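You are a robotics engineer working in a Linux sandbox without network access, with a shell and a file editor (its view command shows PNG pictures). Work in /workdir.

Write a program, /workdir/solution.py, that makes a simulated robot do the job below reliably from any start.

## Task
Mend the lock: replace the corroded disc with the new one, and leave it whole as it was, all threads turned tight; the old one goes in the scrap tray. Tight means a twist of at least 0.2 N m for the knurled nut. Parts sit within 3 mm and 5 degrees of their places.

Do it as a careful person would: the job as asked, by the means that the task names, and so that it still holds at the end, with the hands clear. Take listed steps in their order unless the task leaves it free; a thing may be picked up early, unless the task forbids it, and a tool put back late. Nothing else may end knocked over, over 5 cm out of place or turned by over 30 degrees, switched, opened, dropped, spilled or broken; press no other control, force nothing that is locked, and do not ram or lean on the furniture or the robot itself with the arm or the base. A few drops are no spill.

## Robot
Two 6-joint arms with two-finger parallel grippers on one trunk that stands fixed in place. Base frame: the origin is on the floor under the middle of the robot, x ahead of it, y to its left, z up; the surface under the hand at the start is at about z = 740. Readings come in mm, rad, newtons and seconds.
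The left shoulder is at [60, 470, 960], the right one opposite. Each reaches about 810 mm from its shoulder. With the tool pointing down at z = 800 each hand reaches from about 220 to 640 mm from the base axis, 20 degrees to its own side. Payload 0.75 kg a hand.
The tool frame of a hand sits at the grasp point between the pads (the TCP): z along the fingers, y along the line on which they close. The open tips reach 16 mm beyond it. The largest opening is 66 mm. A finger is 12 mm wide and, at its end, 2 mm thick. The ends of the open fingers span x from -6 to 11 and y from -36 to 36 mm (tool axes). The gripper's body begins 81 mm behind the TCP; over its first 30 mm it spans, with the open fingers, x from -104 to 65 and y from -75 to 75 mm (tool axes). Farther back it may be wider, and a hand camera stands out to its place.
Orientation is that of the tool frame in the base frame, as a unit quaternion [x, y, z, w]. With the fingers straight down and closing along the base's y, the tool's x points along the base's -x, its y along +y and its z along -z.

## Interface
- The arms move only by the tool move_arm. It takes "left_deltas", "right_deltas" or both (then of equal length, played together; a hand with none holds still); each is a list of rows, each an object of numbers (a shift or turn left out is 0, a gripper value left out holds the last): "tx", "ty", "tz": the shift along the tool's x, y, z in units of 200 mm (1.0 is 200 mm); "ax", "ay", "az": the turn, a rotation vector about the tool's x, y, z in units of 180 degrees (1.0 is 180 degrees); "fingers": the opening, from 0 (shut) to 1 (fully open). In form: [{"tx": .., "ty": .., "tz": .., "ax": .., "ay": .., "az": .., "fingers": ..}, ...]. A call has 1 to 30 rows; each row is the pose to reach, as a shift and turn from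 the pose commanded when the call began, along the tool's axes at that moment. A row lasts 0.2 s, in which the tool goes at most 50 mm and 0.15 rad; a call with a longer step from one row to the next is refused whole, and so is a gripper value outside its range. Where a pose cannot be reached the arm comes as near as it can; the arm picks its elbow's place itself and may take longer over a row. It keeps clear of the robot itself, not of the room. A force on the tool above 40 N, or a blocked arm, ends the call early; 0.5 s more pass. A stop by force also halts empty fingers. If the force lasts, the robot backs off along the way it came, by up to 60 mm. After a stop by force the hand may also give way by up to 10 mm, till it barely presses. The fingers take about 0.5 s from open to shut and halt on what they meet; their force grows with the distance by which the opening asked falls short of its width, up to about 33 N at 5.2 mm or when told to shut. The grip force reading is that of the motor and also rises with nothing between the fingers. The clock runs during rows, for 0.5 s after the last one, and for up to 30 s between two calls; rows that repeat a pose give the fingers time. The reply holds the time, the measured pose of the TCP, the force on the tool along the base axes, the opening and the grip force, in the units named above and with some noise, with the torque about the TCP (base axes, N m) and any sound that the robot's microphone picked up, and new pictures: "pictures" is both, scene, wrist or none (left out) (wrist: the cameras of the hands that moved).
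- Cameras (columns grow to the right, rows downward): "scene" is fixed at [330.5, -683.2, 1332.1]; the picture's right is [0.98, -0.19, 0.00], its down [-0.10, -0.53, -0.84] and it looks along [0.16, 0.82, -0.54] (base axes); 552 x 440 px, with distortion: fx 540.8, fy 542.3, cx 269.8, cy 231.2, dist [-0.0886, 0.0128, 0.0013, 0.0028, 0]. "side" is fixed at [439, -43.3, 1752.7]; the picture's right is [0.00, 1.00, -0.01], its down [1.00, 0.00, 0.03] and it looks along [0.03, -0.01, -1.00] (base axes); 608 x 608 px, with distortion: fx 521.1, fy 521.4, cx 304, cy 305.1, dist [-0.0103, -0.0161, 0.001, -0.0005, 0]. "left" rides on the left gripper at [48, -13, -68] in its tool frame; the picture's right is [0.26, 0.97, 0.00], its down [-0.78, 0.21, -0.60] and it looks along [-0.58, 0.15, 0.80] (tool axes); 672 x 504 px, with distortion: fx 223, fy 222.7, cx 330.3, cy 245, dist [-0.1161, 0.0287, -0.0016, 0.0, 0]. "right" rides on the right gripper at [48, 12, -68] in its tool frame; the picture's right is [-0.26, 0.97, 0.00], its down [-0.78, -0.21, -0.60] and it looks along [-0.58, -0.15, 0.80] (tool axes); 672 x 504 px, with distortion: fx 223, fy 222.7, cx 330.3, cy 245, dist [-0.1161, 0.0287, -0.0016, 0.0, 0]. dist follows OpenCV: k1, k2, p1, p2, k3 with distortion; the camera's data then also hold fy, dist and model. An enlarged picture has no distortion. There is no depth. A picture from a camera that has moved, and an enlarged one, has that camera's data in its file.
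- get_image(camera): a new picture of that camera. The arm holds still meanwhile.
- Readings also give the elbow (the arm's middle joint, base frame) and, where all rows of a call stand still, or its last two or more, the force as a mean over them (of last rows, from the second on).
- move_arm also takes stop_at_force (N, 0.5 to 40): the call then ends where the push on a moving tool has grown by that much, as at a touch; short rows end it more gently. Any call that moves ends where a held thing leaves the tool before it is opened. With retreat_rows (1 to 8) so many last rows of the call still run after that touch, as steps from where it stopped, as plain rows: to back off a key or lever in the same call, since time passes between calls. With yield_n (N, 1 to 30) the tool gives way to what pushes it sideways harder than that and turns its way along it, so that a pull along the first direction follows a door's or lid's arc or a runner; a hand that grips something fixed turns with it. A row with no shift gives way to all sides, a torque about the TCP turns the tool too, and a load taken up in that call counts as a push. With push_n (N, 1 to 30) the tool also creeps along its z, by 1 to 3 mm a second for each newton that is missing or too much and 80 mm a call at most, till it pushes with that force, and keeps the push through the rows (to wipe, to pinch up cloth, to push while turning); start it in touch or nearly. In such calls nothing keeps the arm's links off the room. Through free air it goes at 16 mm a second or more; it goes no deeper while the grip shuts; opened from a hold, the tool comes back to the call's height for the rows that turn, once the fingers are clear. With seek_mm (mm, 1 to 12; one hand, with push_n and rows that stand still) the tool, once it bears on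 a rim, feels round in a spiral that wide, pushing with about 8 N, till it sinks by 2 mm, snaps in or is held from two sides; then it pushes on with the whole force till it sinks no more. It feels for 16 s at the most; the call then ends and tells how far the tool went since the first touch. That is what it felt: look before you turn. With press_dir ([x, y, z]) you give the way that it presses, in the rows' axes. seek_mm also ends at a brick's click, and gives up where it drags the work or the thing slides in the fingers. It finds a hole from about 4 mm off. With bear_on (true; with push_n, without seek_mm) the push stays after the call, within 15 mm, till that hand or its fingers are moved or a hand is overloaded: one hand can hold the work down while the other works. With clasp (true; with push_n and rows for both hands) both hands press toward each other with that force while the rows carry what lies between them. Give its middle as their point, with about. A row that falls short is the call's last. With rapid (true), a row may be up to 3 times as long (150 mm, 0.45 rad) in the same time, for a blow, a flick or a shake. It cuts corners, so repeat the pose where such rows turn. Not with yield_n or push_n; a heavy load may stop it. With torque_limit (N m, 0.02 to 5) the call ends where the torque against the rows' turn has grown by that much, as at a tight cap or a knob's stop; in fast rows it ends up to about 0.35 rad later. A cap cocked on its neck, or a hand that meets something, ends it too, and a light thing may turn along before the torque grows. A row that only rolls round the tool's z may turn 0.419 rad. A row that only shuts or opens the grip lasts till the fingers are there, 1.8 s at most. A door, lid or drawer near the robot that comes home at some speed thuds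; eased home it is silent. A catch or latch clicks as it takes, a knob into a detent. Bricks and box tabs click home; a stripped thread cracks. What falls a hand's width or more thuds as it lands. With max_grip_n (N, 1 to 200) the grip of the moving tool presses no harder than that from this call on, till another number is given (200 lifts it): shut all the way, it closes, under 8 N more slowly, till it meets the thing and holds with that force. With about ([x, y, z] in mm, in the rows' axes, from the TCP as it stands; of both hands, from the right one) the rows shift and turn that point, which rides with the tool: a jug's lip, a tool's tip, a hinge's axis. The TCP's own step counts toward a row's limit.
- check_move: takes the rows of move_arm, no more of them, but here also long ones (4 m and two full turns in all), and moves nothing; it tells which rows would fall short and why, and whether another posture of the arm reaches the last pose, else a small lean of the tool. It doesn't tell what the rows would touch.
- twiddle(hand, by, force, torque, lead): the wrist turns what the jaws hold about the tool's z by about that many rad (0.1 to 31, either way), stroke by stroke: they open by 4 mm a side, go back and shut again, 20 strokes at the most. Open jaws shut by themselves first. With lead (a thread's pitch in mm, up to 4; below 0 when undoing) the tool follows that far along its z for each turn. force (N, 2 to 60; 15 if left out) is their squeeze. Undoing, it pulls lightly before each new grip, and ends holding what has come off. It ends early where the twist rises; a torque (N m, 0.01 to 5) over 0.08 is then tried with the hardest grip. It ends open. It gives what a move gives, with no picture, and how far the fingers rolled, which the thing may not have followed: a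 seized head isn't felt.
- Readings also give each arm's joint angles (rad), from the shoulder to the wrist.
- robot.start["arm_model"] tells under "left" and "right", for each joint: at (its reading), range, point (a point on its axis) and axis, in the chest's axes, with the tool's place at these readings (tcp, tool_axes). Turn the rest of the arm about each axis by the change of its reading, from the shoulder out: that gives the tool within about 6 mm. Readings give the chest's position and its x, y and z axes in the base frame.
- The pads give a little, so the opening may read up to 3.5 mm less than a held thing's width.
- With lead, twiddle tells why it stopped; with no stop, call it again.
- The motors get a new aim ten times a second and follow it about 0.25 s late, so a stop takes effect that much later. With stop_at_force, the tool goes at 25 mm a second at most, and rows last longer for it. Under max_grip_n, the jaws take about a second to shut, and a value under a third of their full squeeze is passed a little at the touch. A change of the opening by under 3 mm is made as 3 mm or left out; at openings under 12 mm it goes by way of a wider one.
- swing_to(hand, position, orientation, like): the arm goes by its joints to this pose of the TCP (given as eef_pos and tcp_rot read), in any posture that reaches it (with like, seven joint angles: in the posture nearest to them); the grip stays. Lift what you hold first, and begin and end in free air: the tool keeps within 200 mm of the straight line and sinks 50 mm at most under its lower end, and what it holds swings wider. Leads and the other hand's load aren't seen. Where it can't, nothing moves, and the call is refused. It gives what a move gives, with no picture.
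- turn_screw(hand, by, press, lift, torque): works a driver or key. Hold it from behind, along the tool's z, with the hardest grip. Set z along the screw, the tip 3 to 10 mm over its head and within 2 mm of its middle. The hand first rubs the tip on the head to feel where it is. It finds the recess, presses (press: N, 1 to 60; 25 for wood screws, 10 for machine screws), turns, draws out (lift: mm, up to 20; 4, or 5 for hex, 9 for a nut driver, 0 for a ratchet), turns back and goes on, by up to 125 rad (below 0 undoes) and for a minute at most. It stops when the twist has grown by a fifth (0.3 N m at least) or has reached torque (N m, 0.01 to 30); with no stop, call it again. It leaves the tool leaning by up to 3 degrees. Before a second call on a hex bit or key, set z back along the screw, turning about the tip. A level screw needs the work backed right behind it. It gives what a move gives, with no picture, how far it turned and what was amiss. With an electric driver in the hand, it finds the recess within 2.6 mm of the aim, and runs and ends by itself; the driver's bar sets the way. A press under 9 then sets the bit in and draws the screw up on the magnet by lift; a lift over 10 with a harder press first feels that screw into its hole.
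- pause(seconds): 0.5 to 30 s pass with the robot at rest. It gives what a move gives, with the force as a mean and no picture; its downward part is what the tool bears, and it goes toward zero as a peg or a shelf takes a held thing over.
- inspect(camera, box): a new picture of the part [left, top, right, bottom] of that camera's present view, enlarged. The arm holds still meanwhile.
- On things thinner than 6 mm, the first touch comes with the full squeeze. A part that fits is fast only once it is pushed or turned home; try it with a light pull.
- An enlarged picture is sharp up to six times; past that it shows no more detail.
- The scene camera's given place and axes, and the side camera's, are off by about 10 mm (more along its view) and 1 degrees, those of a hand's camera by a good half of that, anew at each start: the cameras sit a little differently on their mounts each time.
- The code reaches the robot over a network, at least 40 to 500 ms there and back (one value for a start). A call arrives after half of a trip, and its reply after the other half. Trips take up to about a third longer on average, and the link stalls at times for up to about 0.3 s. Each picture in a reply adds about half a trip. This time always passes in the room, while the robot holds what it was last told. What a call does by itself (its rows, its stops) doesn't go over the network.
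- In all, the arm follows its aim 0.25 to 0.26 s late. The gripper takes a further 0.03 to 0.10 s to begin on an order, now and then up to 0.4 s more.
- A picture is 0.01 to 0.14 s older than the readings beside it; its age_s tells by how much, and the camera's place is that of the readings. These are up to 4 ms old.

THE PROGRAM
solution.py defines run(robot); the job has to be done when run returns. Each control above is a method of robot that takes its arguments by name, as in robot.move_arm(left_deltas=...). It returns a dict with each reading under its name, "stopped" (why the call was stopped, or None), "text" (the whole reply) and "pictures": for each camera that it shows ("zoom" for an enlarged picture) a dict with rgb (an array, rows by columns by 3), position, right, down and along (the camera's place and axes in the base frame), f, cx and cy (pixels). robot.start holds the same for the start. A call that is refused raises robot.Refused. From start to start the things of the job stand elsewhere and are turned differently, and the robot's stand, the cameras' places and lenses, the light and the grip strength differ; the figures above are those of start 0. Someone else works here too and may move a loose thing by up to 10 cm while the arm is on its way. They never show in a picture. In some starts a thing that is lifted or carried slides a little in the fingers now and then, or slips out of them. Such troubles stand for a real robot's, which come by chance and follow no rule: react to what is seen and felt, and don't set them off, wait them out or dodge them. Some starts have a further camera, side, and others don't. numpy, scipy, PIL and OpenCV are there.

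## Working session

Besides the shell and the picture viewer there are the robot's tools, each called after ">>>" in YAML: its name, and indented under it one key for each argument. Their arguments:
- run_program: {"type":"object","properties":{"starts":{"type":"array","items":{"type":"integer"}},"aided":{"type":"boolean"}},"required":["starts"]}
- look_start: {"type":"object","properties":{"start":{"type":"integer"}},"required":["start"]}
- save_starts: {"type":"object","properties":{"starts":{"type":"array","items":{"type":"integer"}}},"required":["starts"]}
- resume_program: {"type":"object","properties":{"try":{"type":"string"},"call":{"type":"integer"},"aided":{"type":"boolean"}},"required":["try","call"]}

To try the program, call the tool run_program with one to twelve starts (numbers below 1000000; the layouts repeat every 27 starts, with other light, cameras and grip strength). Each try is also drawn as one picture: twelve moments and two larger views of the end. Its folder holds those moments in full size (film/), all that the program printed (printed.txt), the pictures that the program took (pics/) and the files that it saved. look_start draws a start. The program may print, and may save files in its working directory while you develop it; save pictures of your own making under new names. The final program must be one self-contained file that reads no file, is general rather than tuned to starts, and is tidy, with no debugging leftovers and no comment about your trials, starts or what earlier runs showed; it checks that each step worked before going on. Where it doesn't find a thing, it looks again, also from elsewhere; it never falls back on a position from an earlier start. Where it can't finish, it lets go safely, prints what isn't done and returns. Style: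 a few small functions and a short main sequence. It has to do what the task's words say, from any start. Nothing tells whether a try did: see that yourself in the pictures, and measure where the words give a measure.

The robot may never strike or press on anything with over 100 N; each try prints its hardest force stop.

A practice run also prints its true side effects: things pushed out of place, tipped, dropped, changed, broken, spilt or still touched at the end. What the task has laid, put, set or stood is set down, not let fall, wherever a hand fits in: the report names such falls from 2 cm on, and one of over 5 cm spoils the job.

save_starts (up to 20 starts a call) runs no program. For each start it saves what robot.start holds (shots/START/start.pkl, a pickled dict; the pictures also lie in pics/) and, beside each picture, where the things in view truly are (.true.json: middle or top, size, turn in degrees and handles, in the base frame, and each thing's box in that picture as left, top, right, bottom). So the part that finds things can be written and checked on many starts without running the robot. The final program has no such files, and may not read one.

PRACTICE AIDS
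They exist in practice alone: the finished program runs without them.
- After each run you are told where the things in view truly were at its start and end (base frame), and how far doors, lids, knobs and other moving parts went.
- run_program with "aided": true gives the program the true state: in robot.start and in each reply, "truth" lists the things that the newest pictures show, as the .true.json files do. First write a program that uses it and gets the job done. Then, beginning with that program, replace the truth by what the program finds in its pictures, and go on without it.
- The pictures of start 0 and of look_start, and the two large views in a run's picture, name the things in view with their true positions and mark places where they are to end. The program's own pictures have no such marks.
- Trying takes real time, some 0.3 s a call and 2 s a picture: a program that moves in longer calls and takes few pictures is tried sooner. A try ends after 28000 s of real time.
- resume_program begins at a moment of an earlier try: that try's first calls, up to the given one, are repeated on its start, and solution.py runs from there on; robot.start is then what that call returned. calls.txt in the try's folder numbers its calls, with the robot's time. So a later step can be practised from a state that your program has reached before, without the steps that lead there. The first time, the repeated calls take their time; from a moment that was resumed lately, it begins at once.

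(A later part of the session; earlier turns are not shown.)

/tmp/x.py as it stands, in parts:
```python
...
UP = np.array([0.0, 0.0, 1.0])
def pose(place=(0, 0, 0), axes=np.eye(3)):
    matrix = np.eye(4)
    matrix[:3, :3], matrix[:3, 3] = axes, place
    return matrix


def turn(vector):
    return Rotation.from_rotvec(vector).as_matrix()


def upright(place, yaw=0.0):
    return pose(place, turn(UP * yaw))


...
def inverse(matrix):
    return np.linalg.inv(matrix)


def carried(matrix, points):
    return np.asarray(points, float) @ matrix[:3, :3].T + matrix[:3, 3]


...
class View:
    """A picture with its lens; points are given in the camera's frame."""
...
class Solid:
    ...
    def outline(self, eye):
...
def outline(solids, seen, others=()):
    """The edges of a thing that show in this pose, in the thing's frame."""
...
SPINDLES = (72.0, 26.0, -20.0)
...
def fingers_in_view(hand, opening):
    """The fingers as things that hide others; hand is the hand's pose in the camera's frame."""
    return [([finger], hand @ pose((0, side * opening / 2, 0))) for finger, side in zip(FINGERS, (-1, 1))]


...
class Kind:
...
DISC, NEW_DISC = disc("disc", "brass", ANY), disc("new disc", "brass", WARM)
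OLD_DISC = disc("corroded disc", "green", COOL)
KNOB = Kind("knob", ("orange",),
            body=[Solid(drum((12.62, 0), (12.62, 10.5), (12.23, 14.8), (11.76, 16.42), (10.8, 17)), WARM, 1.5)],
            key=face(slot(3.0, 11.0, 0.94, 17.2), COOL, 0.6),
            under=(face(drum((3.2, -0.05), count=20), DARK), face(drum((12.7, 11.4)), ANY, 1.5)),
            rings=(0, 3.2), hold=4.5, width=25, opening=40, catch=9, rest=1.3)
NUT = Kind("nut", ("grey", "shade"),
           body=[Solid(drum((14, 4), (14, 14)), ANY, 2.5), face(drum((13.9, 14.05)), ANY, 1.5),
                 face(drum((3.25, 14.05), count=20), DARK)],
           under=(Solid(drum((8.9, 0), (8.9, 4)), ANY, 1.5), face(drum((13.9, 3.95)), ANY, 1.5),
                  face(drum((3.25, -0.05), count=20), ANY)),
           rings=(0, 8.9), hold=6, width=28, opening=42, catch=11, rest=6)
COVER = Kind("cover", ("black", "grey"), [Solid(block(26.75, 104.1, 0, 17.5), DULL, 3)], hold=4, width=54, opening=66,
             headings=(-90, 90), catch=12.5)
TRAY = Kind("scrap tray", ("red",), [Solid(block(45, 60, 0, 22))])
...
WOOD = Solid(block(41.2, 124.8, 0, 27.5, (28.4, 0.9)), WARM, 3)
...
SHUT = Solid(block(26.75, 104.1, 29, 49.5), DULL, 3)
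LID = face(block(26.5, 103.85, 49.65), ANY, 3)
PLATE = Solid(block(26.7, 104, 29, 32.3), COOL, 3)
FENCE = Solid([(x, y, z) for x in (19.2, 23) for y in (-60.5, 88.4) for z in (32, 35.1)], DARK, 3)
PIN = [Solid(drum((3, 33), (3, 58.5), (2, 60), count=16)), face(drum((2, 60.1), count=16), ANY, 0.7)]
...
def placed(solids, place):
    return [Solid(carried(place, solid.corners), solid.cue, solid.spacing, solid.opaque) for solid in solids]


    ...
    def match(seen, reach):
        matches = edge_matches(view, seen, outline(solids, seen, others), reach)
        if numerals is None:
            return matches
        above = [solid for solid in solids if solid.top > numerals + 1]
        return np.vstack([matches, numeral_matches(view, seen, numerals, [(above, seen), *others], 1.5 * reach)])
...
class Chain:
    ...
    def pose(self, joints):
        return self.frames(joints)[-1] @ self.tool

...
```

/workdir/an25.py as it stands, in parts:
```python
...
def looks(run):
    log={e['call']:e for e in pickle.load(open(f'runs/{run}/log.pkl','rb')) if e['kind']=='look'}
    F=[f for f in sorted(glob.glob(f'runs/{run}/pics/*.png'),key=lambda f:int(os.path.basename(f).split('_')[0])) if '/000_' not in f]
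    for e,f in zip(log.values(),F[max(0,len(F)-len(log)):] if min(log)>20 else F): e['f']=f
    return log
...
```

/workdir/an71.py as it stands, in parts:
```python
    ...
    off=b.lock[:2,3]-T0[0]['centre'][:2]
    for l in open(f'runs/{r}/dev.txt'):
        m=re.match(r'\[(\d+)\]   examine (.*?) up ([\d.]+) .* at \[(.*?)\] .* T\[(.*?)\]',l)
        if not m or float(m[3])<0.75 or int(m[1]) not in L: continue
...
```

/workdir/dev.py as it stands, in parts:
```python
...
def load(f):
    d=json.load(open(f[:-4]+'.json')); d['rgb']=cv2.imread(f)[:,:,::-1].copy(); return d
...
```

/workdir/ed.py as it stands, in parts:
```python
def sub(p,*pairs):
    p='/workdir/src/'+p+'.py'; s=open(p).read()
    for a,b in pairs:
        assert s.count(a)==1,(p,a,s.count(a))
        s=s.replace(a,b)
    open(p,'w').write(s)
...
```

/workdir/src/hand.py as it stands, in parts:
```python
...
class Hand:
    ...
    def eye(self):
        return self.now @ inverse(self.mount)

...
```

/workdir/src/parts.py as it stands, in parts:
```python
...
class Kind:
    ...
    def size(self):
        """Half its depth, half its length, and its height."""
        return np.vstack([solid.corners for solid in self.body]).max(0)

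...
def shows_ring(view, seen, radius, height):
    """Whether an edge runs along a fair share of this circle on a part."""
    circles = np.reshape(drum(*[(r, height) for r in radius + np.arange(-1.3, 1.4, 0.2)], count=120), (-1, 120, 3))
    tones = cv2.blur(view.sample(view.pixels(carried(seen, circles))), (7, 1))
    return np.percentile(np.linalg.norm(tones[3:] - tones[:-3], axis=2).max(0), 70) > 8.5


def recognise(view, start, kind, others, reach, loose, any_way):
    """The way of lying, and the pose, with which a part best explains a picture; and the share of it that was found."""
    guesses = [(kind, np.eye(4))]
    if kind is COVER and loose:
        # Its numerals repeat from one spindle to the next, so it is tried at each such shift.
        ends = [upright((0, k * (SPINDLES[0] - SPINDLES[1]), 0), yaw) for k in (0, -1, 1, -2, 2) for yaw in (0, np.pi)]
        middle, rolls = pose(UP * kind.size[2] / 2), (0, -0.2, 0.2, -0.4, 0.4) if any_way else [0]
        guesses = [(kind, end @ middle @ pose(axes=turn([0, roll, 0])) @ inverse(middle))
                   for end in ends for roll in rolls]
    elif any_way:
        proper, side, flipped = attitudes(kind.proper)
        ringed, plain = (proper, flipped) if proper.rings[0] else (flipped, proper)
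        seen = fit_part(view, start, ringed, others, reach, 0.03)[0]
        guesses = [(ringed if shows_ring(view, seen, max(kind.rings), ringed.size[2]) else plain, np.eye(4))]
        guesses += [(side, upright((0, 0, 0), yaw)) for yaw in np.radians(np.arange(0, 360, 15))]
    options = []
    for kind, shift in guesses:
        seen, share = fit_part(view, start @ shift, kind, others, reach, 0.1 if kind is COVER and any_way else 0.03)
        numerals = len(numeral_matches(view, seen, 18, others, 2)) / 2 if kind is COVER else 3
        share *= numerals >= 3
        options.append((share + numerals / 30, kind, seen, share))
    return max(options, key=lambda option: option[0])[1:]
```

View /workdir/v/b.png

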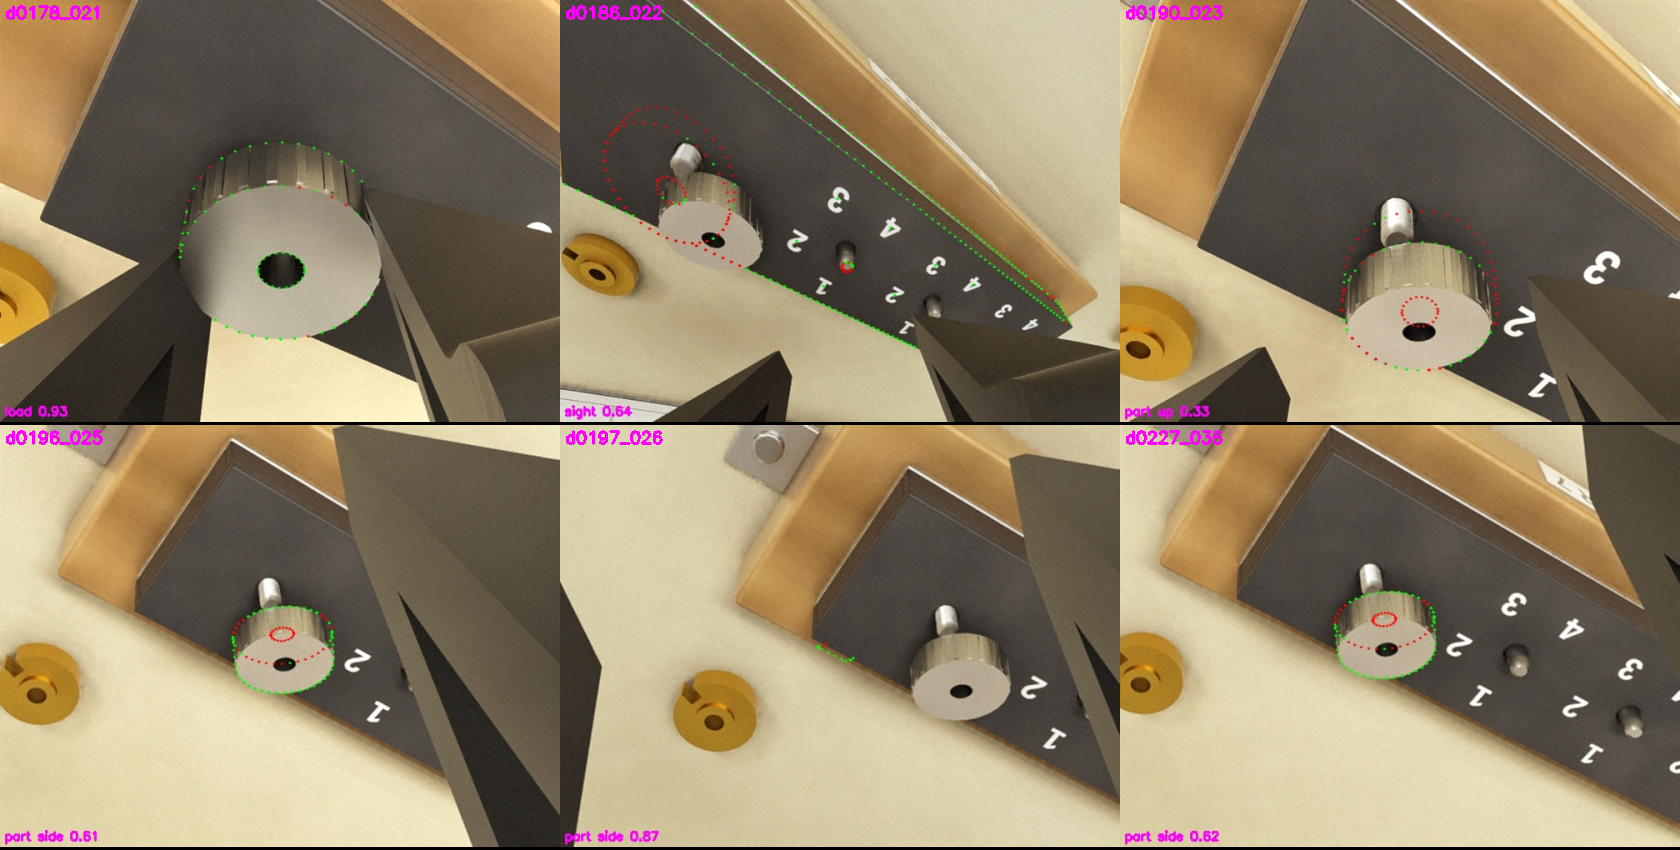

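```bash
cd /workdir && cat src/dev2.py an25.py; cat ed.py; ls an*.py | tr '\n' ' '; nproc
```

```text
import pickle, time
np.set_printoptions(precision=1, suppress=True, linewidth=200)
RECORD=[]; COUNT={'calls':0,'draw':0,'t0':time.time()}; RESUME=None
class Counting:
    def __init__(s,robot): s.r=robot; s.start=robot.start; s.Refused=robot.Refused; s.last=robot.start; s.truth=None
    def __getattr__(s,name):
        def call(**kw):
            COUNT['calls']+=1; s.last=getattr(s.r,name)(**kw)
            if s.last.get('truth'): s.truth=s.last['truth']
            return s.last
        return call
OUT=open('dev.txt','w')
def SAY(*a):
    print(f"[{COUNT['calls']}]",*a,file=OUT,flush=True)
    if time.time()-COUNT['t0']>LIMIT and a[0]!='END real': print('OUT OF TIME'); raise SystemExit
LIMIT=3300
def LOG(h,kind,x):
    e=dict(call=COUNT['calls'],kind=kind,side=h.side,aim=h.aim.copy(),joints=h.joints.copy(),read=h.read.copy(),now=h.now,lead=h.leads(h.joints),bias=h.bias.copy(),mount=h.mount.copy(),opening=h.opening,force=h.force,torque=h.torque,load=h.load,part=h.part and h.part.kind.name,truth=h.robot.last.get('truth'))
    if kind=='send':
        e['time']=x['time']; heard=[l for l in x['text'].split('\n') if l.startswith('heard')]
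        if x['stopped'] or heard: SAY('!!',h.side,'t',x['time'],h.now[:3,3],'F',h.force,'w',h.opening,x['stopped'],heard)
    RECORD.append(e)
def DRAW(view,seen,m,label):
    im=view.rgb.copy()
    if len(m):
        ok=(m[:,7]>0)&(np.abs(misses(view,seen,m))<1.5)
        for p,o in zip(view.pixels(carried(seen,m[:,:3])),ok): cv2.circle(im,(int(p[0]*16),int(p[1]*16)),14,(0,255,0) if o else (255,0,0),-1,cv2.LINE_AA,4)
    cv2.putText(im,label,(5,im.shape[0]-8),0,0.5,(255,0,255),2); COUNT['draw']+=1
    cv2.imwrite(f"d{COUNT['calls']:04d}_{COUNT['draw']:03d}.jpg",im[:,:,::-1])
def NEAR(robot,name,p):
    name={'new disc':'disc','corroded disc':'disc'}.get(name,name)
    t=[t for t in (robot.last.get('truth') or []) if name in t['name'] and 'centre' in t and 'goal' not in t['name']]
    t=sorted(t,key=lambda t:np.linalg.norm(np.array(t['centre'])-p))[:1]
    return ' '.join(f"T{np.round(t['centre'],1)} z{t['foot_top_z'][0]} y{t['yaw']} t{t['tilt']}" for t in t)
def TRUTH(h): return NEAR(h.robot,h.part.kind.name,(h.now@h.load)[:3,3])
def NOTE_SIGHT(b,h,v,T,sh,match,reach):
    d=gap(h.now,b.lock@inverse(T)@h.mount); SAY('  sight',h.side[0],reach,round(sh,2),d[:3],np.degrees(d[3:])); DRAW(v,T,match(T,3),f'sight {sh:.2f}')
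def NOTE_LOAD(h,v,T,sh,cl):
    d=gap(h.now@h.load,h.eye@T); SAY('  load',h.part.kind.name,round(sh,2),round(float(cl),2),d[:3],np.degrees(d[3:]),'w',h.opening); DRAW(v,T,matcher(v,h.part.kind.solids,h.fingers())(T,3),f'load {sh:.2f}')
def ATT(k): return 'up' if k.righted is None else 'side' if k.oblong else 'flip'
def NOTE_PART(h,part,kind,place,v,T,sh,others):
    Q=h.eye@T; d=gap(place,Q); SAY('  examine',kind.name,ATT(kind),round(sh,2),d[:3],np.degrees(d[3:]),'at',Q[:3,3],np.degrees(yaw_of(Q)).round(1),NEAR(h.robot,kind.name,Q[:3,3])); DRAW(v,T,matcher(v,kind.solids,others)(T,3),f'part {ATT(kind)} {sh:.2f}')
    RECORD[-1].update(start=inverse(h.eye)@place,what=kind.name,lock=inverse(h.eye)@BENCH[0].lock,shut=BENCH[0].cover.fitted)
BENCH=[None]
KINDS={k.name:k for k in (DISC,NEW_DISC,OLD_DISC,KNOB,NUT,COVER,TRAY)}
def STATE(b):
    T=b.things(); ix=lambda L,x:None if x is None else L.index(x)
    return dict(calls=COUNT['calls'],lock=b.lock,table=b.table,bare=b.bare,backdrop=[s.corners for s in b.backdrop],busy=ix(b.hands,b.busy),old=ix(T,b.old_disc),
      things=[dict(kind=t.kind.name,offset=t.offset,fitted=t.fitted,fallen=t.fallen,lift=t.lift,place=t.place,error=t.error,fitting=t.fitting and (ix(b.hands,t.fitting[0]),t.fitting[1])) for t in T],
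      hands=[{k:getattr(h,k) for k in ('aim','joints','read','bias','mount','opening','error','high_error','adrift')} for h in b.hands])
STATES={}
def STEP(b,count,steps):
    BENCH[0]=b
    if RESUME and count<RESUME[1]: return True
    if RESUME and count==RESUME[1]:
        s=pickle.load(open(f'/workdir/runs/{RESUME[0]}/states.pkl','rb'))[count]; T=b.things(); COUNT['calls']=s['calls']
        b.lock,b.table,b.bare=s['lock'],s['table'],np.pad(s['bare'],((40,0),(0,0)))[-len(CELLS):]; b.backdrop=[Solid(c) for c in s.get('backdrop',[])]; b.busy=None if s['busy'] is None else b.hands[s['busy']]; b.old_disc=None if s['old'] is None else T[s['old']]
        for t,d in zip(T,s['things']):
            t.__dict__.update(d); t.kind=KINDS[d['kind']]; t.fitting=d['fitting'] and (b.hands[d['fitting'][0]],d['fitting'][1])
        for h,d in zip(b.hands,s['hands']): h.__dict__.update(d)
        for h,d in zip(b.hands,pickle.load(open(f'/workdir/runs/{RESUME[0]}/states.pkl','rb')).get(2,s)['hands']): h.high_error=d.get('high_error',d['error'])
        if not b.nut.fitted: b.nut.lift=6.0
        PATCH(b)
    STATES[count]=pickle.loads(pickle.dumps(STATE(b))); pickle.dump(STATES,open('states.pkl','wb')); pickle.dump(RECORD,open('log.pkl','wb'))
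    SAY('=====',count,steps[count][0],'t',b.hands[0].robot.last.get('time'),'real',round(time.time()-COUNT['t0']))
    if count==STOP_AT: raise SystemExit
STOP_AT=None; PATCH=lambda b:None
_run=run
def run(robot):
    if RESUME: robot.start=pickle.load(open(f'/workdir/runs/{RESUME[0]}/start.pkl','rb'))
    pickle.dump(dict(robot.start),open('start.pkl','wb'))
    try: _run(Counting(robot))
    except SystemExit: pass
    except Exception as e:
        import traceback; SAY('CRASH',traceback.format_exc()); print('CRASH',repr(e))
    finally: pickle.dump(RECORD,open('log.pkl','wb')); SAY('END real',round(time.time()-COUNT['t0']))
from dev import *
import os
use('geo','edges','marks','parts','chart','chain','hand','bench')
def looks(run):
    log={e['call']:e for e in pickle.load(open(f'runs/{run}/log.pkl','rb')) if e['kind']=='look'}
    F=[f for f in sorted(glob.glob(f'runs/{run}/pics/*.png'),key=lambda f:int(os.path.basename(f).split('_')[0])) if '/000_' not in f]
    for e,f in zip(log.values(),F[max(0,len(F)-len(log)):] if min(log)>20 else F): e['f']=f
    return log
PAL=np.array([(230,230,200),(150,150,130),(255,255,255),(140,90,40),(255,140,0),(200,200,0),(0,160,0),(200,0,0),(120,120,160),(20,20,20),(0,0,90)],np.uint8)
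def charted(e,z=748):
    v=View(load(e['f'])); return v,chart(v,e['now']@inverse(e['mount']),fingers_in_view(e['mount'],e['opening']),z)
if __name__=='__main__':
    ims=[];lab=[]
    for a in sys.argv[1:]:
        r,c=a.split(':'); e=looks(r if '_' in r else '028_start'+r)[int(c)]; v,n=charted(e); ims+=[v.rgb,PAL[n][::-1,::-1][:,100:500]]; lab+=[a,'']
    sheet('v/a.png',ims,4,480,lab)
def sub(p,*pairs):
    p='/workdir/src/'+p+'.py'; s=open(p).read()
    for a,b in pairs:
        assert s.count(a)==1,(p,a,s.count(a))
        s=s.replace(a,b)
    open(p,'w').write(s)
def cut(p,a,b,new):
    p='/workdir/src/'+p+'.py'; s=open(p).read(); i=s.index(a); j=s.index(b,i) if b else len(s)
    open(p,'w').write(s[:i]+new+s[j:])
an1.py an10.py an11.py an12.py an13.py an14.py an15.py an16.py an17.py an18.py an19.py an2.py an20.py an21.py an22.py an23.py an24.py an25.py an26.py an27.py an28.py an29.py an3.py an30.py an31.py an32.py an33.py an34.py an35.py an36.py an37.py an38.py an39.py an4.py an40.py an41.py an42.py an43.py an44.py an45.py an46.py an47.py an48.py an49.py an5.py an50.py an51.py an52.py an53.py an54.py an55.py an56.py an57.py an58.py an59.py an6.py an60.py an61.py an62.py an63.py an64.py an65.py an66.py an67.py an68.py an69.py an7.py an70.py an71.py an8.py an9.py 2
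```

```bash
cd /workdir && grep -l "recognise" an*.py; for f in $(grep -l "recognise" an*.py | tail -2); do echo "== $f"; cat $f; done; cat src/geo.py src/chart.py
```

```text
an40.py
an56.py
an65.py
an69.py
== an65.py
from an25 import *
from multiprocessing import Pool
def one(a):
    r,c=a; e=looks(r)[c]; v=View(load(e['f'])); F=fingers_in_view(e['mount'],e['opening'])
    true=recognise(v,e['start'],COVER,F,8,True,False)[1]; out=''
    for y in range(-100,101,20):
        st=true@upright((3,y,0),0.05)
        for reach,least in ((8,0.55),(17.6,0.65)):
            k,seen,sh=recognise(v,st,COVER,F,reach,True,False)
            if sh>=least: break
        else: out+='   -   '; continue
        d=np.linalg.norm((inverse(true)@seen)[:3,3]); out+=f' {sh:.2f}{"ok" if d<5 else "XX"}'
    return r,c,round(e['now'][2,3]),out
if __name__=='__main__':
    A=[(r,c) for r in ('042_start413','042_start444','042_start441') for c,e in looks(r).items() if e.get('what')=='cover' and not e['shut']]
    for o in Pool(2).imap(one,A): print(*o,flush=True)
== an69.py
from an25 import *
import an25,time
from multiprocessing import Pool
def jobs():
    J=[]
    for r in [r[5:] for p in sys.argv[1].split(',') for r in sorted(glob.glob(f'runs/{p}_*'))]:
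        for c,e in looks(r).items():
            if e.get('what')=='cover' and not e['shut'] and 'f' in e: J.append((r,c,e))
    return J
fp=fit_part
def one(j):
    r,c,e=j; v=View(load(e['f'])); eye=e['now']@inverse(e['mount']); oth=fingers_in_view(e['mount'],e['opening']); out=[]
    T=[t for t in (e['truth'] or []) if t['name']=='lock cover']
    for tilt in (0.03,0.1):
        an25.fit_part=lambda *a:fp(*a[:-1],tilt)
        k,seen,sh=recognise(v,e['start'],COVER,oth,8 if eye[2,3]<880 else 16,True,False); Q=eye@seen
        out.append((round(float(sh),2),np.round(Q[:2,3]-T[0]['centre'][:2]).tolist() if T else None,round(np.degrees(np.arccos(Q[2,2])))))
    return r,c,e['side'][0],out
if __name__=='__main__':
    for o in Pool(2).map(one,jobs()): print(*o)
import contextlib
import itertools
from dataclasses import dataclass, replace

import cv2
import numpy as np
from scipy.spatial import ConvexHull
from scipy.spatial.transform import Rotation

UP = np.array([0.0, 0.0, 1.0])


def pose(place=(0, 0, 0), axes=np.eye(3)):
    matrix = np.eye(4)
    matrix[:3, :3], matrix[:3, 3] = axes, place
    return matrix


def turn(vector):
    return Rotation.from_rotvec(vector).as_matrix()


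def upright(place, yaw=0.0):
    return pose(place, turn(UP * yaw))


def yaw_of(matrix):
    return np.arctan2(matrix[1, 0], matrix[0, 0])


def wrapped(angle):
    return (angle + np.pi) % (2 * np.pi) - np.pi


def raised(place, height):
    return pose(UP * height) @ place


def nudge(step):
    return pose(step[:3], turn(step[3:6]))


def inverse(matrix):
    return np.linalg.inv(matrix)


def carried(matrix, points):
    return np.asarray(points, float) @ matrix[:3, :3].T + matrix[:3, 3]


def gap(start, end):
    """Shift and turn, along the room's axes, from one pose to another."""
    twist = Rotation.from_matrix(end[:3, :3] @ start[:3, :3].T).as_rotvec()
    return np.r_[end[:3, 3] - start[:3, 3], twist]


def between(start, end, share):
    step = gap(start, end) * share
    return pose(start[:3, 3] + step[:3], turn(step[3:]) @ start[:3, :3])


def unit(vectors):
    return vectors / np.maximum(np.linalg.norm(vectors, axis=-1, keepdims=True), 1e-9)


class View:
    """A picture with its lens; points are given in the camera's frame."""

    def __init__(self, picture):
        self.rgb = np.asarray(picture["rgb"])
        self.focal = np.array([picture["f"], picture.get("fy", picture["f"])], float)
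        self.centre = np.array([picture["cx"], picture["cy"]], float)
        self.dist = np.array(picture.get("dist", [0] * 5), float)
        axes = np.array([picture["right"], picture["down"], picture["along"]], float).T
        self.read = pose(picture["position"], Rotation.from_matrix(axes).as_matrix())
        self.size = np.array(self.rgb.shape[1::-1])
        self.tone = cv2.GaussianBlur(np.sqrt(self.rgb.astype(np.float32) + 8) * 16, (0, 0), 0.9)

    def pixels(self, points):
        flat = points[..., :2] / np.maximum(points[..., 2:], 1.0)
        x, y = flat[..., 0], flat[..., 1]
        k1, k2, p1, p2, _ = self.dist
        r2 = np.minimum(x * x + y * y, 9.0)
        radial = 1 + r2 * (k1 + k2 * r2)
        bent = np.stack([x * radial + 2 * p1 * x * y + p2 * (r2 + 2 * x * x),
                         y * radial + 2 * p2 * x * y + p1 * (r2 + 2 * y * y)], -1)
        return bent * self.focal + self.centre

    def rays(self, pixels):
        pixels = np.asarray(pixels, float).reshape(-1, 2)
        rays = np.c_[(pixels - self.centre) / self.focal, np.ones(len(pixels))]
        for _ in range(20):
            rays[:, :2] += 0.8 * (pixels - self.pixels(rays * 100)) / self.focal
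        return rays

    def shows(self, pixels, margin=2):
        return ((pixels > margin) & (pixels < self.size - 1 - margin)).all(-1)

    def sample(self, pixels, image=None):
        image = self.tone if image is None else image
        grid = pixels.reshape(-1, pixels.shape[-2], 2).astype(np.float32)
        found = cv2.remap(image, grid, None, cv2.INTER_LINEAR, borderMode=cv2.BORDER_REPLICATE)
        return found.reshape(pixels.shape[:-1] + image.shape[2:])


CELL = 2.0
CELLS = np.stack(np.meshgrid(np.arange(184, 760, CELL), np.arange(-600, 600, CELL), indexing="ij"), -1)
UNSEEN = -1
BARE = ("table", "shade")


def colour_number(name):
    return list(TINTS).index(name)


def chart(view, eye, others, height):
    """The name of the colour, by number, that a picture shows at this height in each cell."""
    points = carried(inverse(eye), np.dstack([CELLS, np.broadcast_to(height, CELLS.shape[:2])]))
    spots = view.pixels(points)
    shown = view.shows(spots, 4) & (spots[..., 1] < 0.7 * view.size[1]) & (points[..., 2] > 20)
    shown[shown] = ~hidden(points[shown], others)
    colours = np.log(view.sample(spots, view.rgb)[shown] + 8.0)
    lit = colours[:, 1] >= np.percentile(colours[:, 1], 30)
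    tints = (colours - np.median(colours[lit], axis=0)) @ np.array([[1, 0, 0], [-1, 1, 1], [0, -1, 0]])
    apart = [np.linalg.norm((tints[:, None] - some) / (0.1, 0.14, 0.35), axis=2).min(1) for some in TINTS.values()]
    names = np.full(shown.shape, UNSEEN)
    names[shown] = np.argmin(apart, axis=0)
    return names


def votes(charts, *colours):
    """For each cell: 1 where the charts show one of these colours, -1 where another, 0 where none shows it."""
    charts = np.array(charts)
    seen = (charts != UNSEEN).sum(0)
    alike = np.isin(charts, [colour_number(name) for name in colours]).sum(0)
    return ((2 * alike - seen) / np.maximum(seen, 1)).astype(np.float32)


def footprint(kind, yaw, margin):
    """The cells that a thing covers, with a margin, round the middle of a square."""
    half = int(np.linalg.norm(kind.size[:2]) / CELL) + 25
    corners = (kind.body[0].corners @ turn(UP * yaw).T)[:, 1::-1] / CELL + half
    outside = np.ones((2 * half + 1,) * 2, np.uint8)
    cv2.fillConvexPoly(outside, cv2.convexHull(corners.round().astype(np.int32)), 0)
    return (cv2.distanceTransform(outside, cv2.DIST_L2, 5) * CELL <= margin).astype(np.float32)


def likeness(names, kind, ground, weight):
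    """For each cell: how well a thing there explains a chart, with this weight on the ground round it; and its yaw."""
    alike, bare = votes([names], *kind.colours), votes([names], *set(ground) - set(kind.colours))
    yaws = np.radians(np.arange(-90, 90, 4)) if kind.oblong else np.zeros(1)
    merits = []
    for yaw in yaws:
        inside, ring = footprint(kind, yaw, 0), footprint(kind, yaw, 16) - footprint(kind, yaw, 6)
        merits.append((1 - weight) * cv2.filter2D(alike, -1, inside / inside.sum(), borderType=cv2.BORDER_CONSTANT)
                      + weight * cv2.filter2D(bare, -1, ring / ring.sum(), borderType=cv2.BORDER_CONSTANT))
    return np.max(merits, 0), yaws[np.argmax(merits, 0)]


def distances(place):
    return np.linalg.norm(CELLS - place[:2, 3], axis=2)


def covered(solids):
    """The cells over which these solids stand."""
    cells = np.zeros(CELLS.shape[:2], np.uint8)
    for solid in solids:
        corners = (solid.corners[:, :2] - CELLS[0, 0])[:, ::-1] / CELL
        cv2.fillConvexPoly(cells, cv2.convexHull(corners.round().astype(np.int32)), 1)
    return cells > 0


def backdrop(charts, known, table):
    """Solids round the unknown things at the far side of the table, taken to lean back as the leaflet does."""
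    explained = cv2.dilate(covered(known).astype(np.uint8), np.ones((17, 17), np.uint8)) > 0
    unknown = (votes(charts, *BARE) < 0.4) & (np.array(charts) != UNSEEN).any(0) & ~explained
    unknown = cv2.morphologyEx(unknown.astype(np.uint8), cv2.MORPH_OPEN, np.ones((3, 3), np.uint8))
    _, patches = cv2.connectedComponents(cv2.morphologyEx(unknown, cv2.MORPH_CLOSE, np.ones((7, 7), np.uint8)))
    feet = [CELLS[patches == patch].astype(np.float32) for patch in set(patches[-1]) - {0}]
    return [Solid([(x + back, y, table + up) for x, y in cv2.convexHull(foot)[:, 0]
                   for back, up in ((0, 0), (135, 265), (300, 0))]) for foot in feet if len(foot) > 200]


def knob_rows(view, eye, others, table):
    """Poses that the lock could have, by three orange knobs in a row in this picture."""
    height = KNOB_SEAT + KNOB.size[2] / 2
    names = chart(view, eye, others, table + height)
    orange = np.isin(names, [colour_number("orange"), colour_number("brass")]).astype(np.uint8)
    _, _, stats, middles = cv2.connectedComponentsWithStats(orange)
    knobs = middles[(stats[:, 4] * CELL ** 2 > 200) & (stats[:, 4] * CELL ** 2 < 1800), ::-1] * CELL + CELLS[0, 0]
    for first, middle, last in itertools.permutations(knobs, 3):
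        along = first - last
        scale = np.ptp(SPINDLES) / np.linalg.norm(along)
        if np.linalg.norm(first + last - 2 * middle) < 14 and abs(scale - 1) < 0.25:
            place = eye[:3, 3] + scale * (np.r_[middle, table + height] - eye[:3, 3])
            yield upright(place, np.arctan2(-along[0], along[1])) @ pose((0, -SPINDLES[1], -height))


def levelled(points, places):
    """The upright pose that best carries these points onto those places."""
    a, b = points - points.mean(0), places - places.mean(0)
    yaw = np.arctan2(np.cross(a, b)[:, 2].sum(), (a * b)[:, :2].sum())
    return upright(places.mean(0) - turn(UP * yaw) @ points.mean(0), yaw)
```

```bash
cd /workdir && cp src/parts.py /tmp/parts_old.py && cat > /tmp/e.py <<'E'
from ed import *
sub('parts',
("""        guesses = [(ringed if shows_ring(view, seen, max(kind.rings), ringed.size[2]) else plain, np.eye(4))]
        guesses += [(side, upright((0, 0, 0), yaw)) for yaw in np.radians(np.arange(0, 360, 15))]
""","""        flat = ringed if shows_ring(view, seen, max(kind.rings), ringed.size[2]) else plain
        turns = [turn(UP * yaw) for yaw in np.radians(np.arange(0, 360, 15))]
        guesses = [(flat, np.eye(4))] + [(flat, pose(4 * UP, turn(0.3 * axes[0]))) for axes in turns[::3]]
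        guesses += [(side, pose(axes=axes)) for axes in turns]
"""),
("""        share *= numerals >= 3
""","""        shown = len(outline(kind.body, seen, others)) / len(outline(kind.body, seen))
        share *= numerals >= 3 and (shown > 0.35 or not loose)
"""))
E
PYTHONPATH=. python3 /tmp/e.py; cat dev.py | head -40; grep -c "candidate" runs/0[34]*/dev.txt | grep -v ":0" | wc -l; grep -E "examine .* (side|flip) " runs/0[34]*/dev.txt | cut -d: -f1 | sort | uniq -c
```

```text
import json,pickle,sys,glob
import numpy as np,cv2
np.set_printoptions(precision=2, suppress=True, linewidth=170)
def load(f):
    d=json.load(open(f[:-4]+'.json')); d['rgb']=cv2.imread(f)[:,:,::-1].copy(); return d
def use(*names):
    g=sys._getframe(1).f_globals
    for n in names: exec(compile(open(f'/workdir/src/{n}.py').read(),n,'exec'),g)
def dots(im,uv,c,r=1):
    for p in np.asarray(uv).reshape(-1,2):
        if np.isfinite(p).all() and np.abs(p).max()<5000: cv2.circle(im,(int(p[0]*16),int(p[1]*16)),int(r*16),c,-1,cv2.LINE_AA,4)
def sheet(fn,ims,n=3,w=560,labels=None):
    out=[]
    for k,im in enumerate(ims):
        h=int(w*0.76); s=min(w/im.shape[1],h/im.shape[0]); im=cv2.resize(im,None,fx=s,fy=s,interpolation=cv2.INTER_AREA if s<1 else cv2.INTER_CUBIC)
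        c=np.zeros((h,w,3),np.uint8); c[:im.shape[0],:im.shape[1]]=im[:h,:w]
        if labels: cv2.putText(c,str(labels[k]),(5,18),0,0.55,(255,0,255),2)
        out.append(c)
    while len(out)%n: out.append(np.zeros_like(out[0]))
    cv2.imwrite(fn,np.vstack([np.hstack(out[i:i+n]) for i in range(0,len(out),n)])[:,:,::-1])
108
     21 runs/030_start227/dev.txt
      6 runs/030_start231/dev.txt
      3 runs/032_start233/dev.txt
    280 runs/032_start234/dev.txt
    349 runs/032_start236/dev.txt
    213 runs/032_start237/dev.txt
    101 runs/032_start238/dev.txt
    165 runs/032_start239/dev.txt
     37 runs/032_start240/dev.txt
    284 runs/032_start241/dev.txt
     20 runs/033_start248/dev.txt
     10 runs/033_start252/dev.txt
      9 runs/033_start256/dev.txt
      1 runs/036_start309/dev.txt
     34 runs/037_start356/dev.txt
      6 runs/040_start359/dev.txt
     47 runs/041_start413/dev.txt
      9 runs/042_start444/dev.txt
     15 runs/049_start552/dev.txt
      6 runs/049_start555/dev.txt
      5 runs/049_start562/dev.txt
```

```bash
cd /workdir && cat > an72.py <<'E'
from an25 import *
import re,an25
from multiprocessing import Pool
src=open('/tmp/parts_old.py').read(); src=src[src.index('def recognise'):].replace('def recognise','def old'); exec(src)
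KINDS={k.name:k for k in (DISC,NEW_DISC,OLD_DISC,KNOB,NUT,COVER,TRAY)}
def jobs(runs):
    J=[]
    for r in runs:
        L=open(f'runs/{r}/dev.txt').read().split('\n'); calls=[int(re.match(r'\[(\d+)\]',b).group(1)) for a,b in zip(L,L[1:]) if 'candidate' in a and 'examine' in b and 'cover' not in b]
        log=looks(r); calls=[c for c in calls if c in log and 'lock' in log[c] and 'f' in log[c]]
        if len(calls)>14: calls=calls[:14]
        J+=[(r,c,log[c]) for c in calls]
    return J
def one(j):
    r,c,e=j; v=View(load(e['f'])); eye=e['now']@inverse(e['mount']); kind=KINDS[e['what']]
    solids=([WOOD,SHUT,LID] if e['shut'] else [WOOD,PLATE,FENCE])+sum([placed(PIN,pose((0,y,0))) for y in SPINDLES],[])
    oth=fingers_in_view(e['mount'],e['opening'])+[(solids,e['lock'])]; out=''
    for f in (old,recognise):
        k,seen,sh=f(v,e['start'],kind,oth,14,True,True); Q=eye@seen; mid=carried(Q,UP*k.size[2]/2)
        out+=f" | {'up  ' if k.righted is None else 'side' if k.oblong else 'flip'} {sh:.2f} {mid.round().astype(int)} t{np.degrees(np.arccos(Q[2,2])):2.0f} v{len(outline(k.body,seen,oth))/len(outline(k.body,seen)):.2f}"
    name={'new disc':'disc','corroded disc':'disc'}.get(kind.name,kind.name)
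    T=sorted([t for t in (e['truth'] or []) if name in t['name'] and 'centre' in t and 'goal' not in t['name']],key=lambda t:np.linalg.norm(np.array(t['centre'])-mid))[:1]
    return f"{r} {c} {kind.name:9s}{out} "+' '.join(f"T{np.round(t['centre']).astype(int)} t{t['tilt']}" for t in T)
if __name__=='__main__':
    for o in Pool(2).imap(one,jobs(sys.argv[1:])): print(o,flush=True)
E
time timeout 560 python3 an72.py 049_start552 049_start555 049_start562 042_start444 041_start413 040_start359 037_start356 036_start309 033_start248 033_start252 033_start256
```

```text
049_start552 195 nut       | side 0.40 [475 -96 748] t 0 v0.52 | side 0.40 [475 -96 748] t 0 v0.52 T[477 -40 799] t18
049_start552 196 nut       | side 0.61 [477 -42 807] t 3 v1.00 | up   0.90 [480 -39 797] t17 v1.00 T[477 -40 799] t18
049_start552 197 nut       | side 0.87 [499 -64 758] t 0 v0.10 | up   0.00 [502 -62 750] t 0 v0.08 T[477 -40 799] t18
049_start552 203 nut       | side 0.45 [ 470 -103  753] t 1 v0.74 | side 0.45 [ 470 -103  753] t 1 v0.74 T[477 -40 799] t18
049_start552 204 nut       | side 0.79 [502 -78 752] t 0 v0.09 | side 0.52 [503 -95 748] t 0 v0.43 T[477 -40 799] t18
049_start552 210 nut       | side 0.38 [ 465 -107  749] t 0 v0.88 | up   0.40 [ 463 -111  745] t17 v0.85 T[477 -40 799] t18
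049_start552 211 nut       | side 0.60 [485 -36 808] t 2 v0.81 | up   0.91 [480 -39 798] t17 v0.75 T[477 -40 799] t18
049_start552 212 nut       | side 0.73 [507 -78 747] t 0 v0.10 | side 0.57 [502 -90 758] t 0 v0.36 T[477 -40 799] t18
049_start552 218 nut       | side 0.37 [ 469 -103  751] t 0 v0.75 | side 0.37 [ 469 -103  751] t 0 v0.75 T[477 -40 799] t18
049_start552 219 nut       | side 0.64 [484 -37 810] t 5 v1.00 | up   0.93 [479 -40 799] t18 v1.00 T[477 -40 799] t18
049_start552 220 nut       | side 1.00 [501 -18 759] t 1 v0.20 | flip 0.00 [510 -37 742] t 0 v0.16 T[477 -40 799] t18
049_start552 226 nut       | side 0.42 [ 467 -106  747] t 0 v0.83 | side 0.42 [ 467 -106  747] t 0 v0.83 T[477 -40 799] t18
049_start552 227 nut       | side 0.62 [477 -42 808] t 3 v1.00 | up   0.94 [479 -40 799] t18 v1.00 T[477 -40 799] t18
049_start552 228 nut       | side 0.68 [493  -4 775] t 0 v0.23 | flip 0.51 [495  -7 781] t17 v0.39 T[477 -40 799] t18
049_start555 94 knob      | flip 0.96 [349  44 746] t 1 v1.00 | flip 0.96 [349  44 746] t 1 v1.00 
049_start555 123 knob      | side 0.70 [ 330 -248  750] t 1 v1.00 | side 0.70 [ 330 -248  750] t 1 v1.00 T[ 330 -246  752] t87
049_start555 156 knob      | up   1.00 [353  48 746] t 1 v1.00 | up   1.00 [353  48 746] t 1 v1.00 T[355  55 748] t0
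049_start555 187 knob      | up   0.88 [311 260 744] t 2 v1.00 | up   0.88 [311 260 744] t 2 v1.00 T[313 268 748] t0
049_start562 363 new disc  | flip 0.91 [289  49 748] t 1 v1.00 | flip 0.95 [289  48 745] t13 v1.00 T[291  46 746] t180
049_start562 386 new disc  | side 0.90 [308  46 756] t 0 v1.00 | side 0.90 [308  46 756] t 0 v1.00 T[309  43 755] t90
049_start562 402 new disc  | up   0.94 [299  26 748] t 0 v1.00 | up   0.94 [299  26 748] t 0 v1.00 T[301  23 746] t0
049_start562 434 new disc  | up   0.95 [285 -83 748] t 3 v1.00 | up   0.95 [285 -83 748] t 3 v1.00 T[291 -87 746] t0
042_start444 273 new disc  | side 0.89 [554 -87 750] t 0 v1.00 | side 0.89 [554 -87 750] t 0 v1.00 T[551 -86 754] t90
042_start444 303 new disc  | side 0.58 [ 414 -245  748] t 5 v1.00 | side 0.58 [ 414 -245  748] t 5 v1.00 T[ 412 -245  754] t90
042_start444 304 new disc  | flip 0.00 [ 483 -132  746] t 0 v0.00 | flip 0.00 [ 483 -132  746] t 0 v0.00 T[ 412 -245  754] t90
042_start444 305 new disc  | flip 0.00 [ 578 -286  749] t 0 v0.00 | flip 0.00 [ 578 -286  749] t 0 v0.00 T[ 412 -245  754] t90
042_start444 309 new disc  | side 0.87 [ 409 -242  752] t 1 v1.00 | side 0.87 [ 409 -242  752] t 1 v1.00 T[ 412 -245  754] t90
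042_start444 342 new disc  | up   0.96 [354  60 748] t 1 v1.00 | up   0.96 [354  60 748] t 1 v1.00 T[343  57 746] t0
042_start444 371 new disc  | up   0.95 [307  85 747] t 3 v1.00 | up   0.95 [307  85 747] t 3 v1.00 T[296  83 746] t0
041_start413 521 nut       | side 0.07 [ 218 -177  749] t 0 v1.00 | side 0.07 [ 218 -177  749] t 0 v1.00 T[ 353 -205  747] t0
041_start413 522 nut       | side 0.62 [ 476 -169  745] t 2 v1.00 | side 0.62 [ 476 -169  745] t 2 v1.00 T[ 353 -205  747] t0
041_start413 523 nut       | side 0.07 [ 199 -113  755] t 0 v1.00 | up   0.07 [ 195 -110  753] t17 v1.00 T[ 353 -205  747] t0
041_start413 524 nut       | side 0.06 [ 218 -135  748] t 0 v1.00 | up   0.07 [ 196 -141  752] t17 v1.00 T[ 353 -205  747] t0
041_start413 528 nut       | side 0.14 [ 519 -170  747] t 0 v1.00 | side 0.14 [ 519 -170  747] t 0 v1.00 T[ 353 -205  747] t0
041_start413 529 nut       | side 0.14 [ 512 -173  749] t 0 v1.00 | up   0.18 [ 507 -181  752] t17 v1.00 T[ 353 -205  747] t0
041_start413 530 nut       | side 0.13 [ 545 -161  751] t 0 v1.00 | side 0.13 [ 545 -161  751] t 0 v1.00 T[ 353 -205  747] t0
041_start413 531 nut       | side 0.31 [ 461 -191  759] t 2 v1.00 | side 0.31 [ 461 -191  759] t 2 v1.00 T[ 353 -205  747] t0
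041_start413 532 nut       | side 0.43 [487 -45 775] t 1 v0.25 | side 0.33 [488 -32 782] t 0 v0.42 T[ 353 -205  747] t0
041_start413 536 nut       | side 0.67 [ 515 -164  748] t 1 v1.00 | side 0.67 [ 515 -164  748] t 1 v1.00 T[ 353 -205  747] t0
041_start413 537 nut       | side 0.09 [ 217 -215  749] t 0 v1.00 | side 0.09 [ 217 -215  749] t 0 v1.00 T[ 353 -205  747] t0
041_start413 538 nut       | side 0.15 [ 205 -268  751] t 0 v1.00 | side 0.15 [ 205 -268  751] t 0 v1.00 T[ 353 -205  747] t0
041_start413 539 nut       | side 0.11 [ 205 -242  753] t 0 v1.00 | side 0.11 [ 205 -242  753] t 0 v1.00 T[ 353 -205  747] t0
041_start413 540 nut       | side 0.09 [ 215 -158  747] t 0 v1.00 | side 0.09 [ 215 -158  747] t 0 v1.00 T[ 353 -205  747] t0
040_start359 481 nut       | flip 0.80 [ 364 -231  757] t 0 v1.00 | flip 0.80 [ 364 -231  757] t 0 v1.00 T[ 370 -230  747] t180
040_start359 506 nut       | side 0.73 [ 337 -264  763] t 0 v1.00 | side 0.73 [ 337 -264  763] t 0 v1.00 T[ 345 -265  753] t90
040_start359 532 nut       | up   0.79 [ 350 -209  759] t 1 v1.00 | up   0.79 [ 351 -208  761] t16 v1.00 T[ 358 -209  747] t0
037_start356 195 nut       | flip 0.84 [ 343 -214  747] t 1 v1.00 | flip 0.84 [ 343 -214  747] t 1 v1.00 T[ 360 -222  747] t180
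037_start356 226 nut       | side 0.66 [ 333 -222  754] t 1 v1.00 | side 0.66 [ 333 -222  754] t 1 v1.00 T[ 349 -230  753] t90
037_start356 227 nut       | up   0.00 [ 405 -117  744] tnan v0.18 | up   0.00 [ 405 -117  744] tnan v0.18 T[ 349 -230  753] t90
037_start356 231 nut       | side 0.51 [449 -98 750] t 0 v0.22 | side 0.44 [ 443 -110  750] t 1 v0.62 T[ 349 -230  753] t90
037_start356 235 nut       | side 0.50 [ 331 -223  752] t 2 v1.00 | side 0.50 [ 331 -223  752] t 2 v1.00 T[ 349 -230  753] t90
037_start356 236 nut       | up   0.00 [ 438 -102  774] t 0 v0.05 | up   0.00 [ 438 -102  774] t 0 v0.05 T[ 349 -230  753] t90
037_start356 237 nut       | side 0.24 [ 575 -116  750] t 0 v1.00 | up   0.25 [569 -89 743] t17 v1.00 T[ 349 -230  753] t90
037_start356 243 nut       | side 0.50 [462 135 758] t 0 v0.34 | up   0.42 [454 146 743] t18 v0.65 T[ 349 -230  753] t90
037_start356 247 nut       | side 0.86 [ 332 -245  752] t 1 v1.00 | side 0.86 [ 332 -245  752] t 1 v1.00 T[ 349 -230  753] t90
037_start356 258 nut       | side 0.68 [ 333 -222  750] t 1 v1.00 | side 0.68 [ 333 -222  750] t 1 v1.00 T[ 349 -230  753] t90
037_start356 259 nut       | side 0.38 [ 447 -105  749] t 1 v0.57 | side 0.38 [ 447 -105  749] t 1 v0.57 T[ 349 -230  753] t90
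037_start356 260 nut       | up   0.00 [ 386 -114  746] t 0 v0.05 | up   0.00 [ 386 -114  746] t 0 v0.05 T[ 349 -230  753] t90
037_start356 261 nut       | up   0.00 [ 529 -270  741] tnan v0.00 | up   0.00 [ 529 -270  741] tnan v0.00 T[ 349 -230  753] t90
037_start356 265 nut       | side 0.54 [451 -98 747] t 0 v0.18 | side 0.37 [ 443 -110  753] t 0 v0.63 T[ 349 -230  753] t90
036_start309 417 nut       | side 0.36 [ 485 -111  747] t 1 v1.00 | side 0.36 [ 485 -111  747] t 1 v1.00 T[467 -51 803] t0
036_start309 418 nut       | up   0.90 [478 -52 811] t 4 v1.00 | up   0.90 [478 -52 811] t 4 v1.00 T[467 -51 803] t0
033_start248 419 nut       | side 0.41 [460 -99 751] t 1 v0.21 | flip 0.39 [ 455 -111  746] t17 v0.72 T[470 -67 803] t90
033_start248 420 nut       | side 0.84 [460 -67 802] t 0 v0.94 | side 0.84 [460 -67 802] t 0 v0.94 T[470 -67 803] t90
033_start248 434 nut       | side 0.40 [ 457 -101  750] t 0 v0.22 | side 0.38 [ 459 -107  752] t 0 v0.49 T[470 -67 803] t90
033_start248 435 nut       | side 0.82 [460 -67 803] t 0 v1.00 | side 0.82 [460 -67 803] t 0 v1.00 T[470 -67 803] t90
033_start248 461 nut       | side 0.78 [ 295 -241  750] t 0 v1.00 | side 0.78 [ 295 -241  750] t 0 v1.00 T[ 304 -242  753] t90
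033_start248 490 nut       | up   0.83 [ 342 -208  746] t 0 v1.00 | up   0.83 [ 342 -208  746] t 0 v1.00 T[ 351 -209  747] t0
033_start248 542 nut       | side 0.39 [ 448 -100  749] t 0 v0.21 | up   0.47 [ 445 -111  752] t18 v0.67 T[486 -59 803] t90
033_start248 543 nut       | side 0.85 [471 -57 801] t 1 v0.91 | side 0.85 [471 -57 801] t 1 v0.91 T[486 -59 803] t90
033_start248 553 nut       | side 0.48 [ 452 -102  753] t 2 v0.41 | side 0.48 [ 452 -102  753] t 2 v0.41 T[486 -59 803] t90
033_start248 554 nut       | side 0.84 [472 -56 799] t 1 v0.88 | side 0.84 [472 -56 799] t 1 v0.88 T[486 -59 803] t90
033_start248 564 nut       | side 0.39 [ 449 -108  756] t 1 v0.69 | side 0.39 [ 449 -108  756] t 1 v0.69 T[486 -59 803] t90
033_start248 565 nut       | side 0.82 [471 -56 801] t 1 v0.91 | side 0.82 [471 -56 801] t 1 v0.91 T[486 -59 803] t90
033_start252 436 nut       | side 0.56 [474 -95 749] t 0 v0.20 | side 0.35 [ 470 -109  748] t 2 v0.85 T[479 -21 803] t90/workdir/an72.py:20: RuntimeWarning: invalid value encountered in arccos
  out+=f" | {'up  ' if k.righted is None else 'side' if k.oblong else 'flip'} {sh:.2f} {mid.round().astype(int)} t{np.degrees(np.arccos(Q[2,2])):2.0f} v{len(outline(k.body,seen,oth))/len(outline(k.body,seen)):.2f}"
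/workdir/an72.py:20: RuntimeWarning: invalid value encountered in arccos
  out+=f" | {'up  ' if k.righted is None else 'side' if k.oblong else 'flip'} {sh:.2f} {mid.round().astype(int)} t{np.degrees(np.arccos(Q[2,2])):2.0f} v{len(outline(k.body,seen,oth))/len(outline(k.body,seen)):.2f}"

real	9m20.008s
user	0m0.763s
sys	0m0.156s
```

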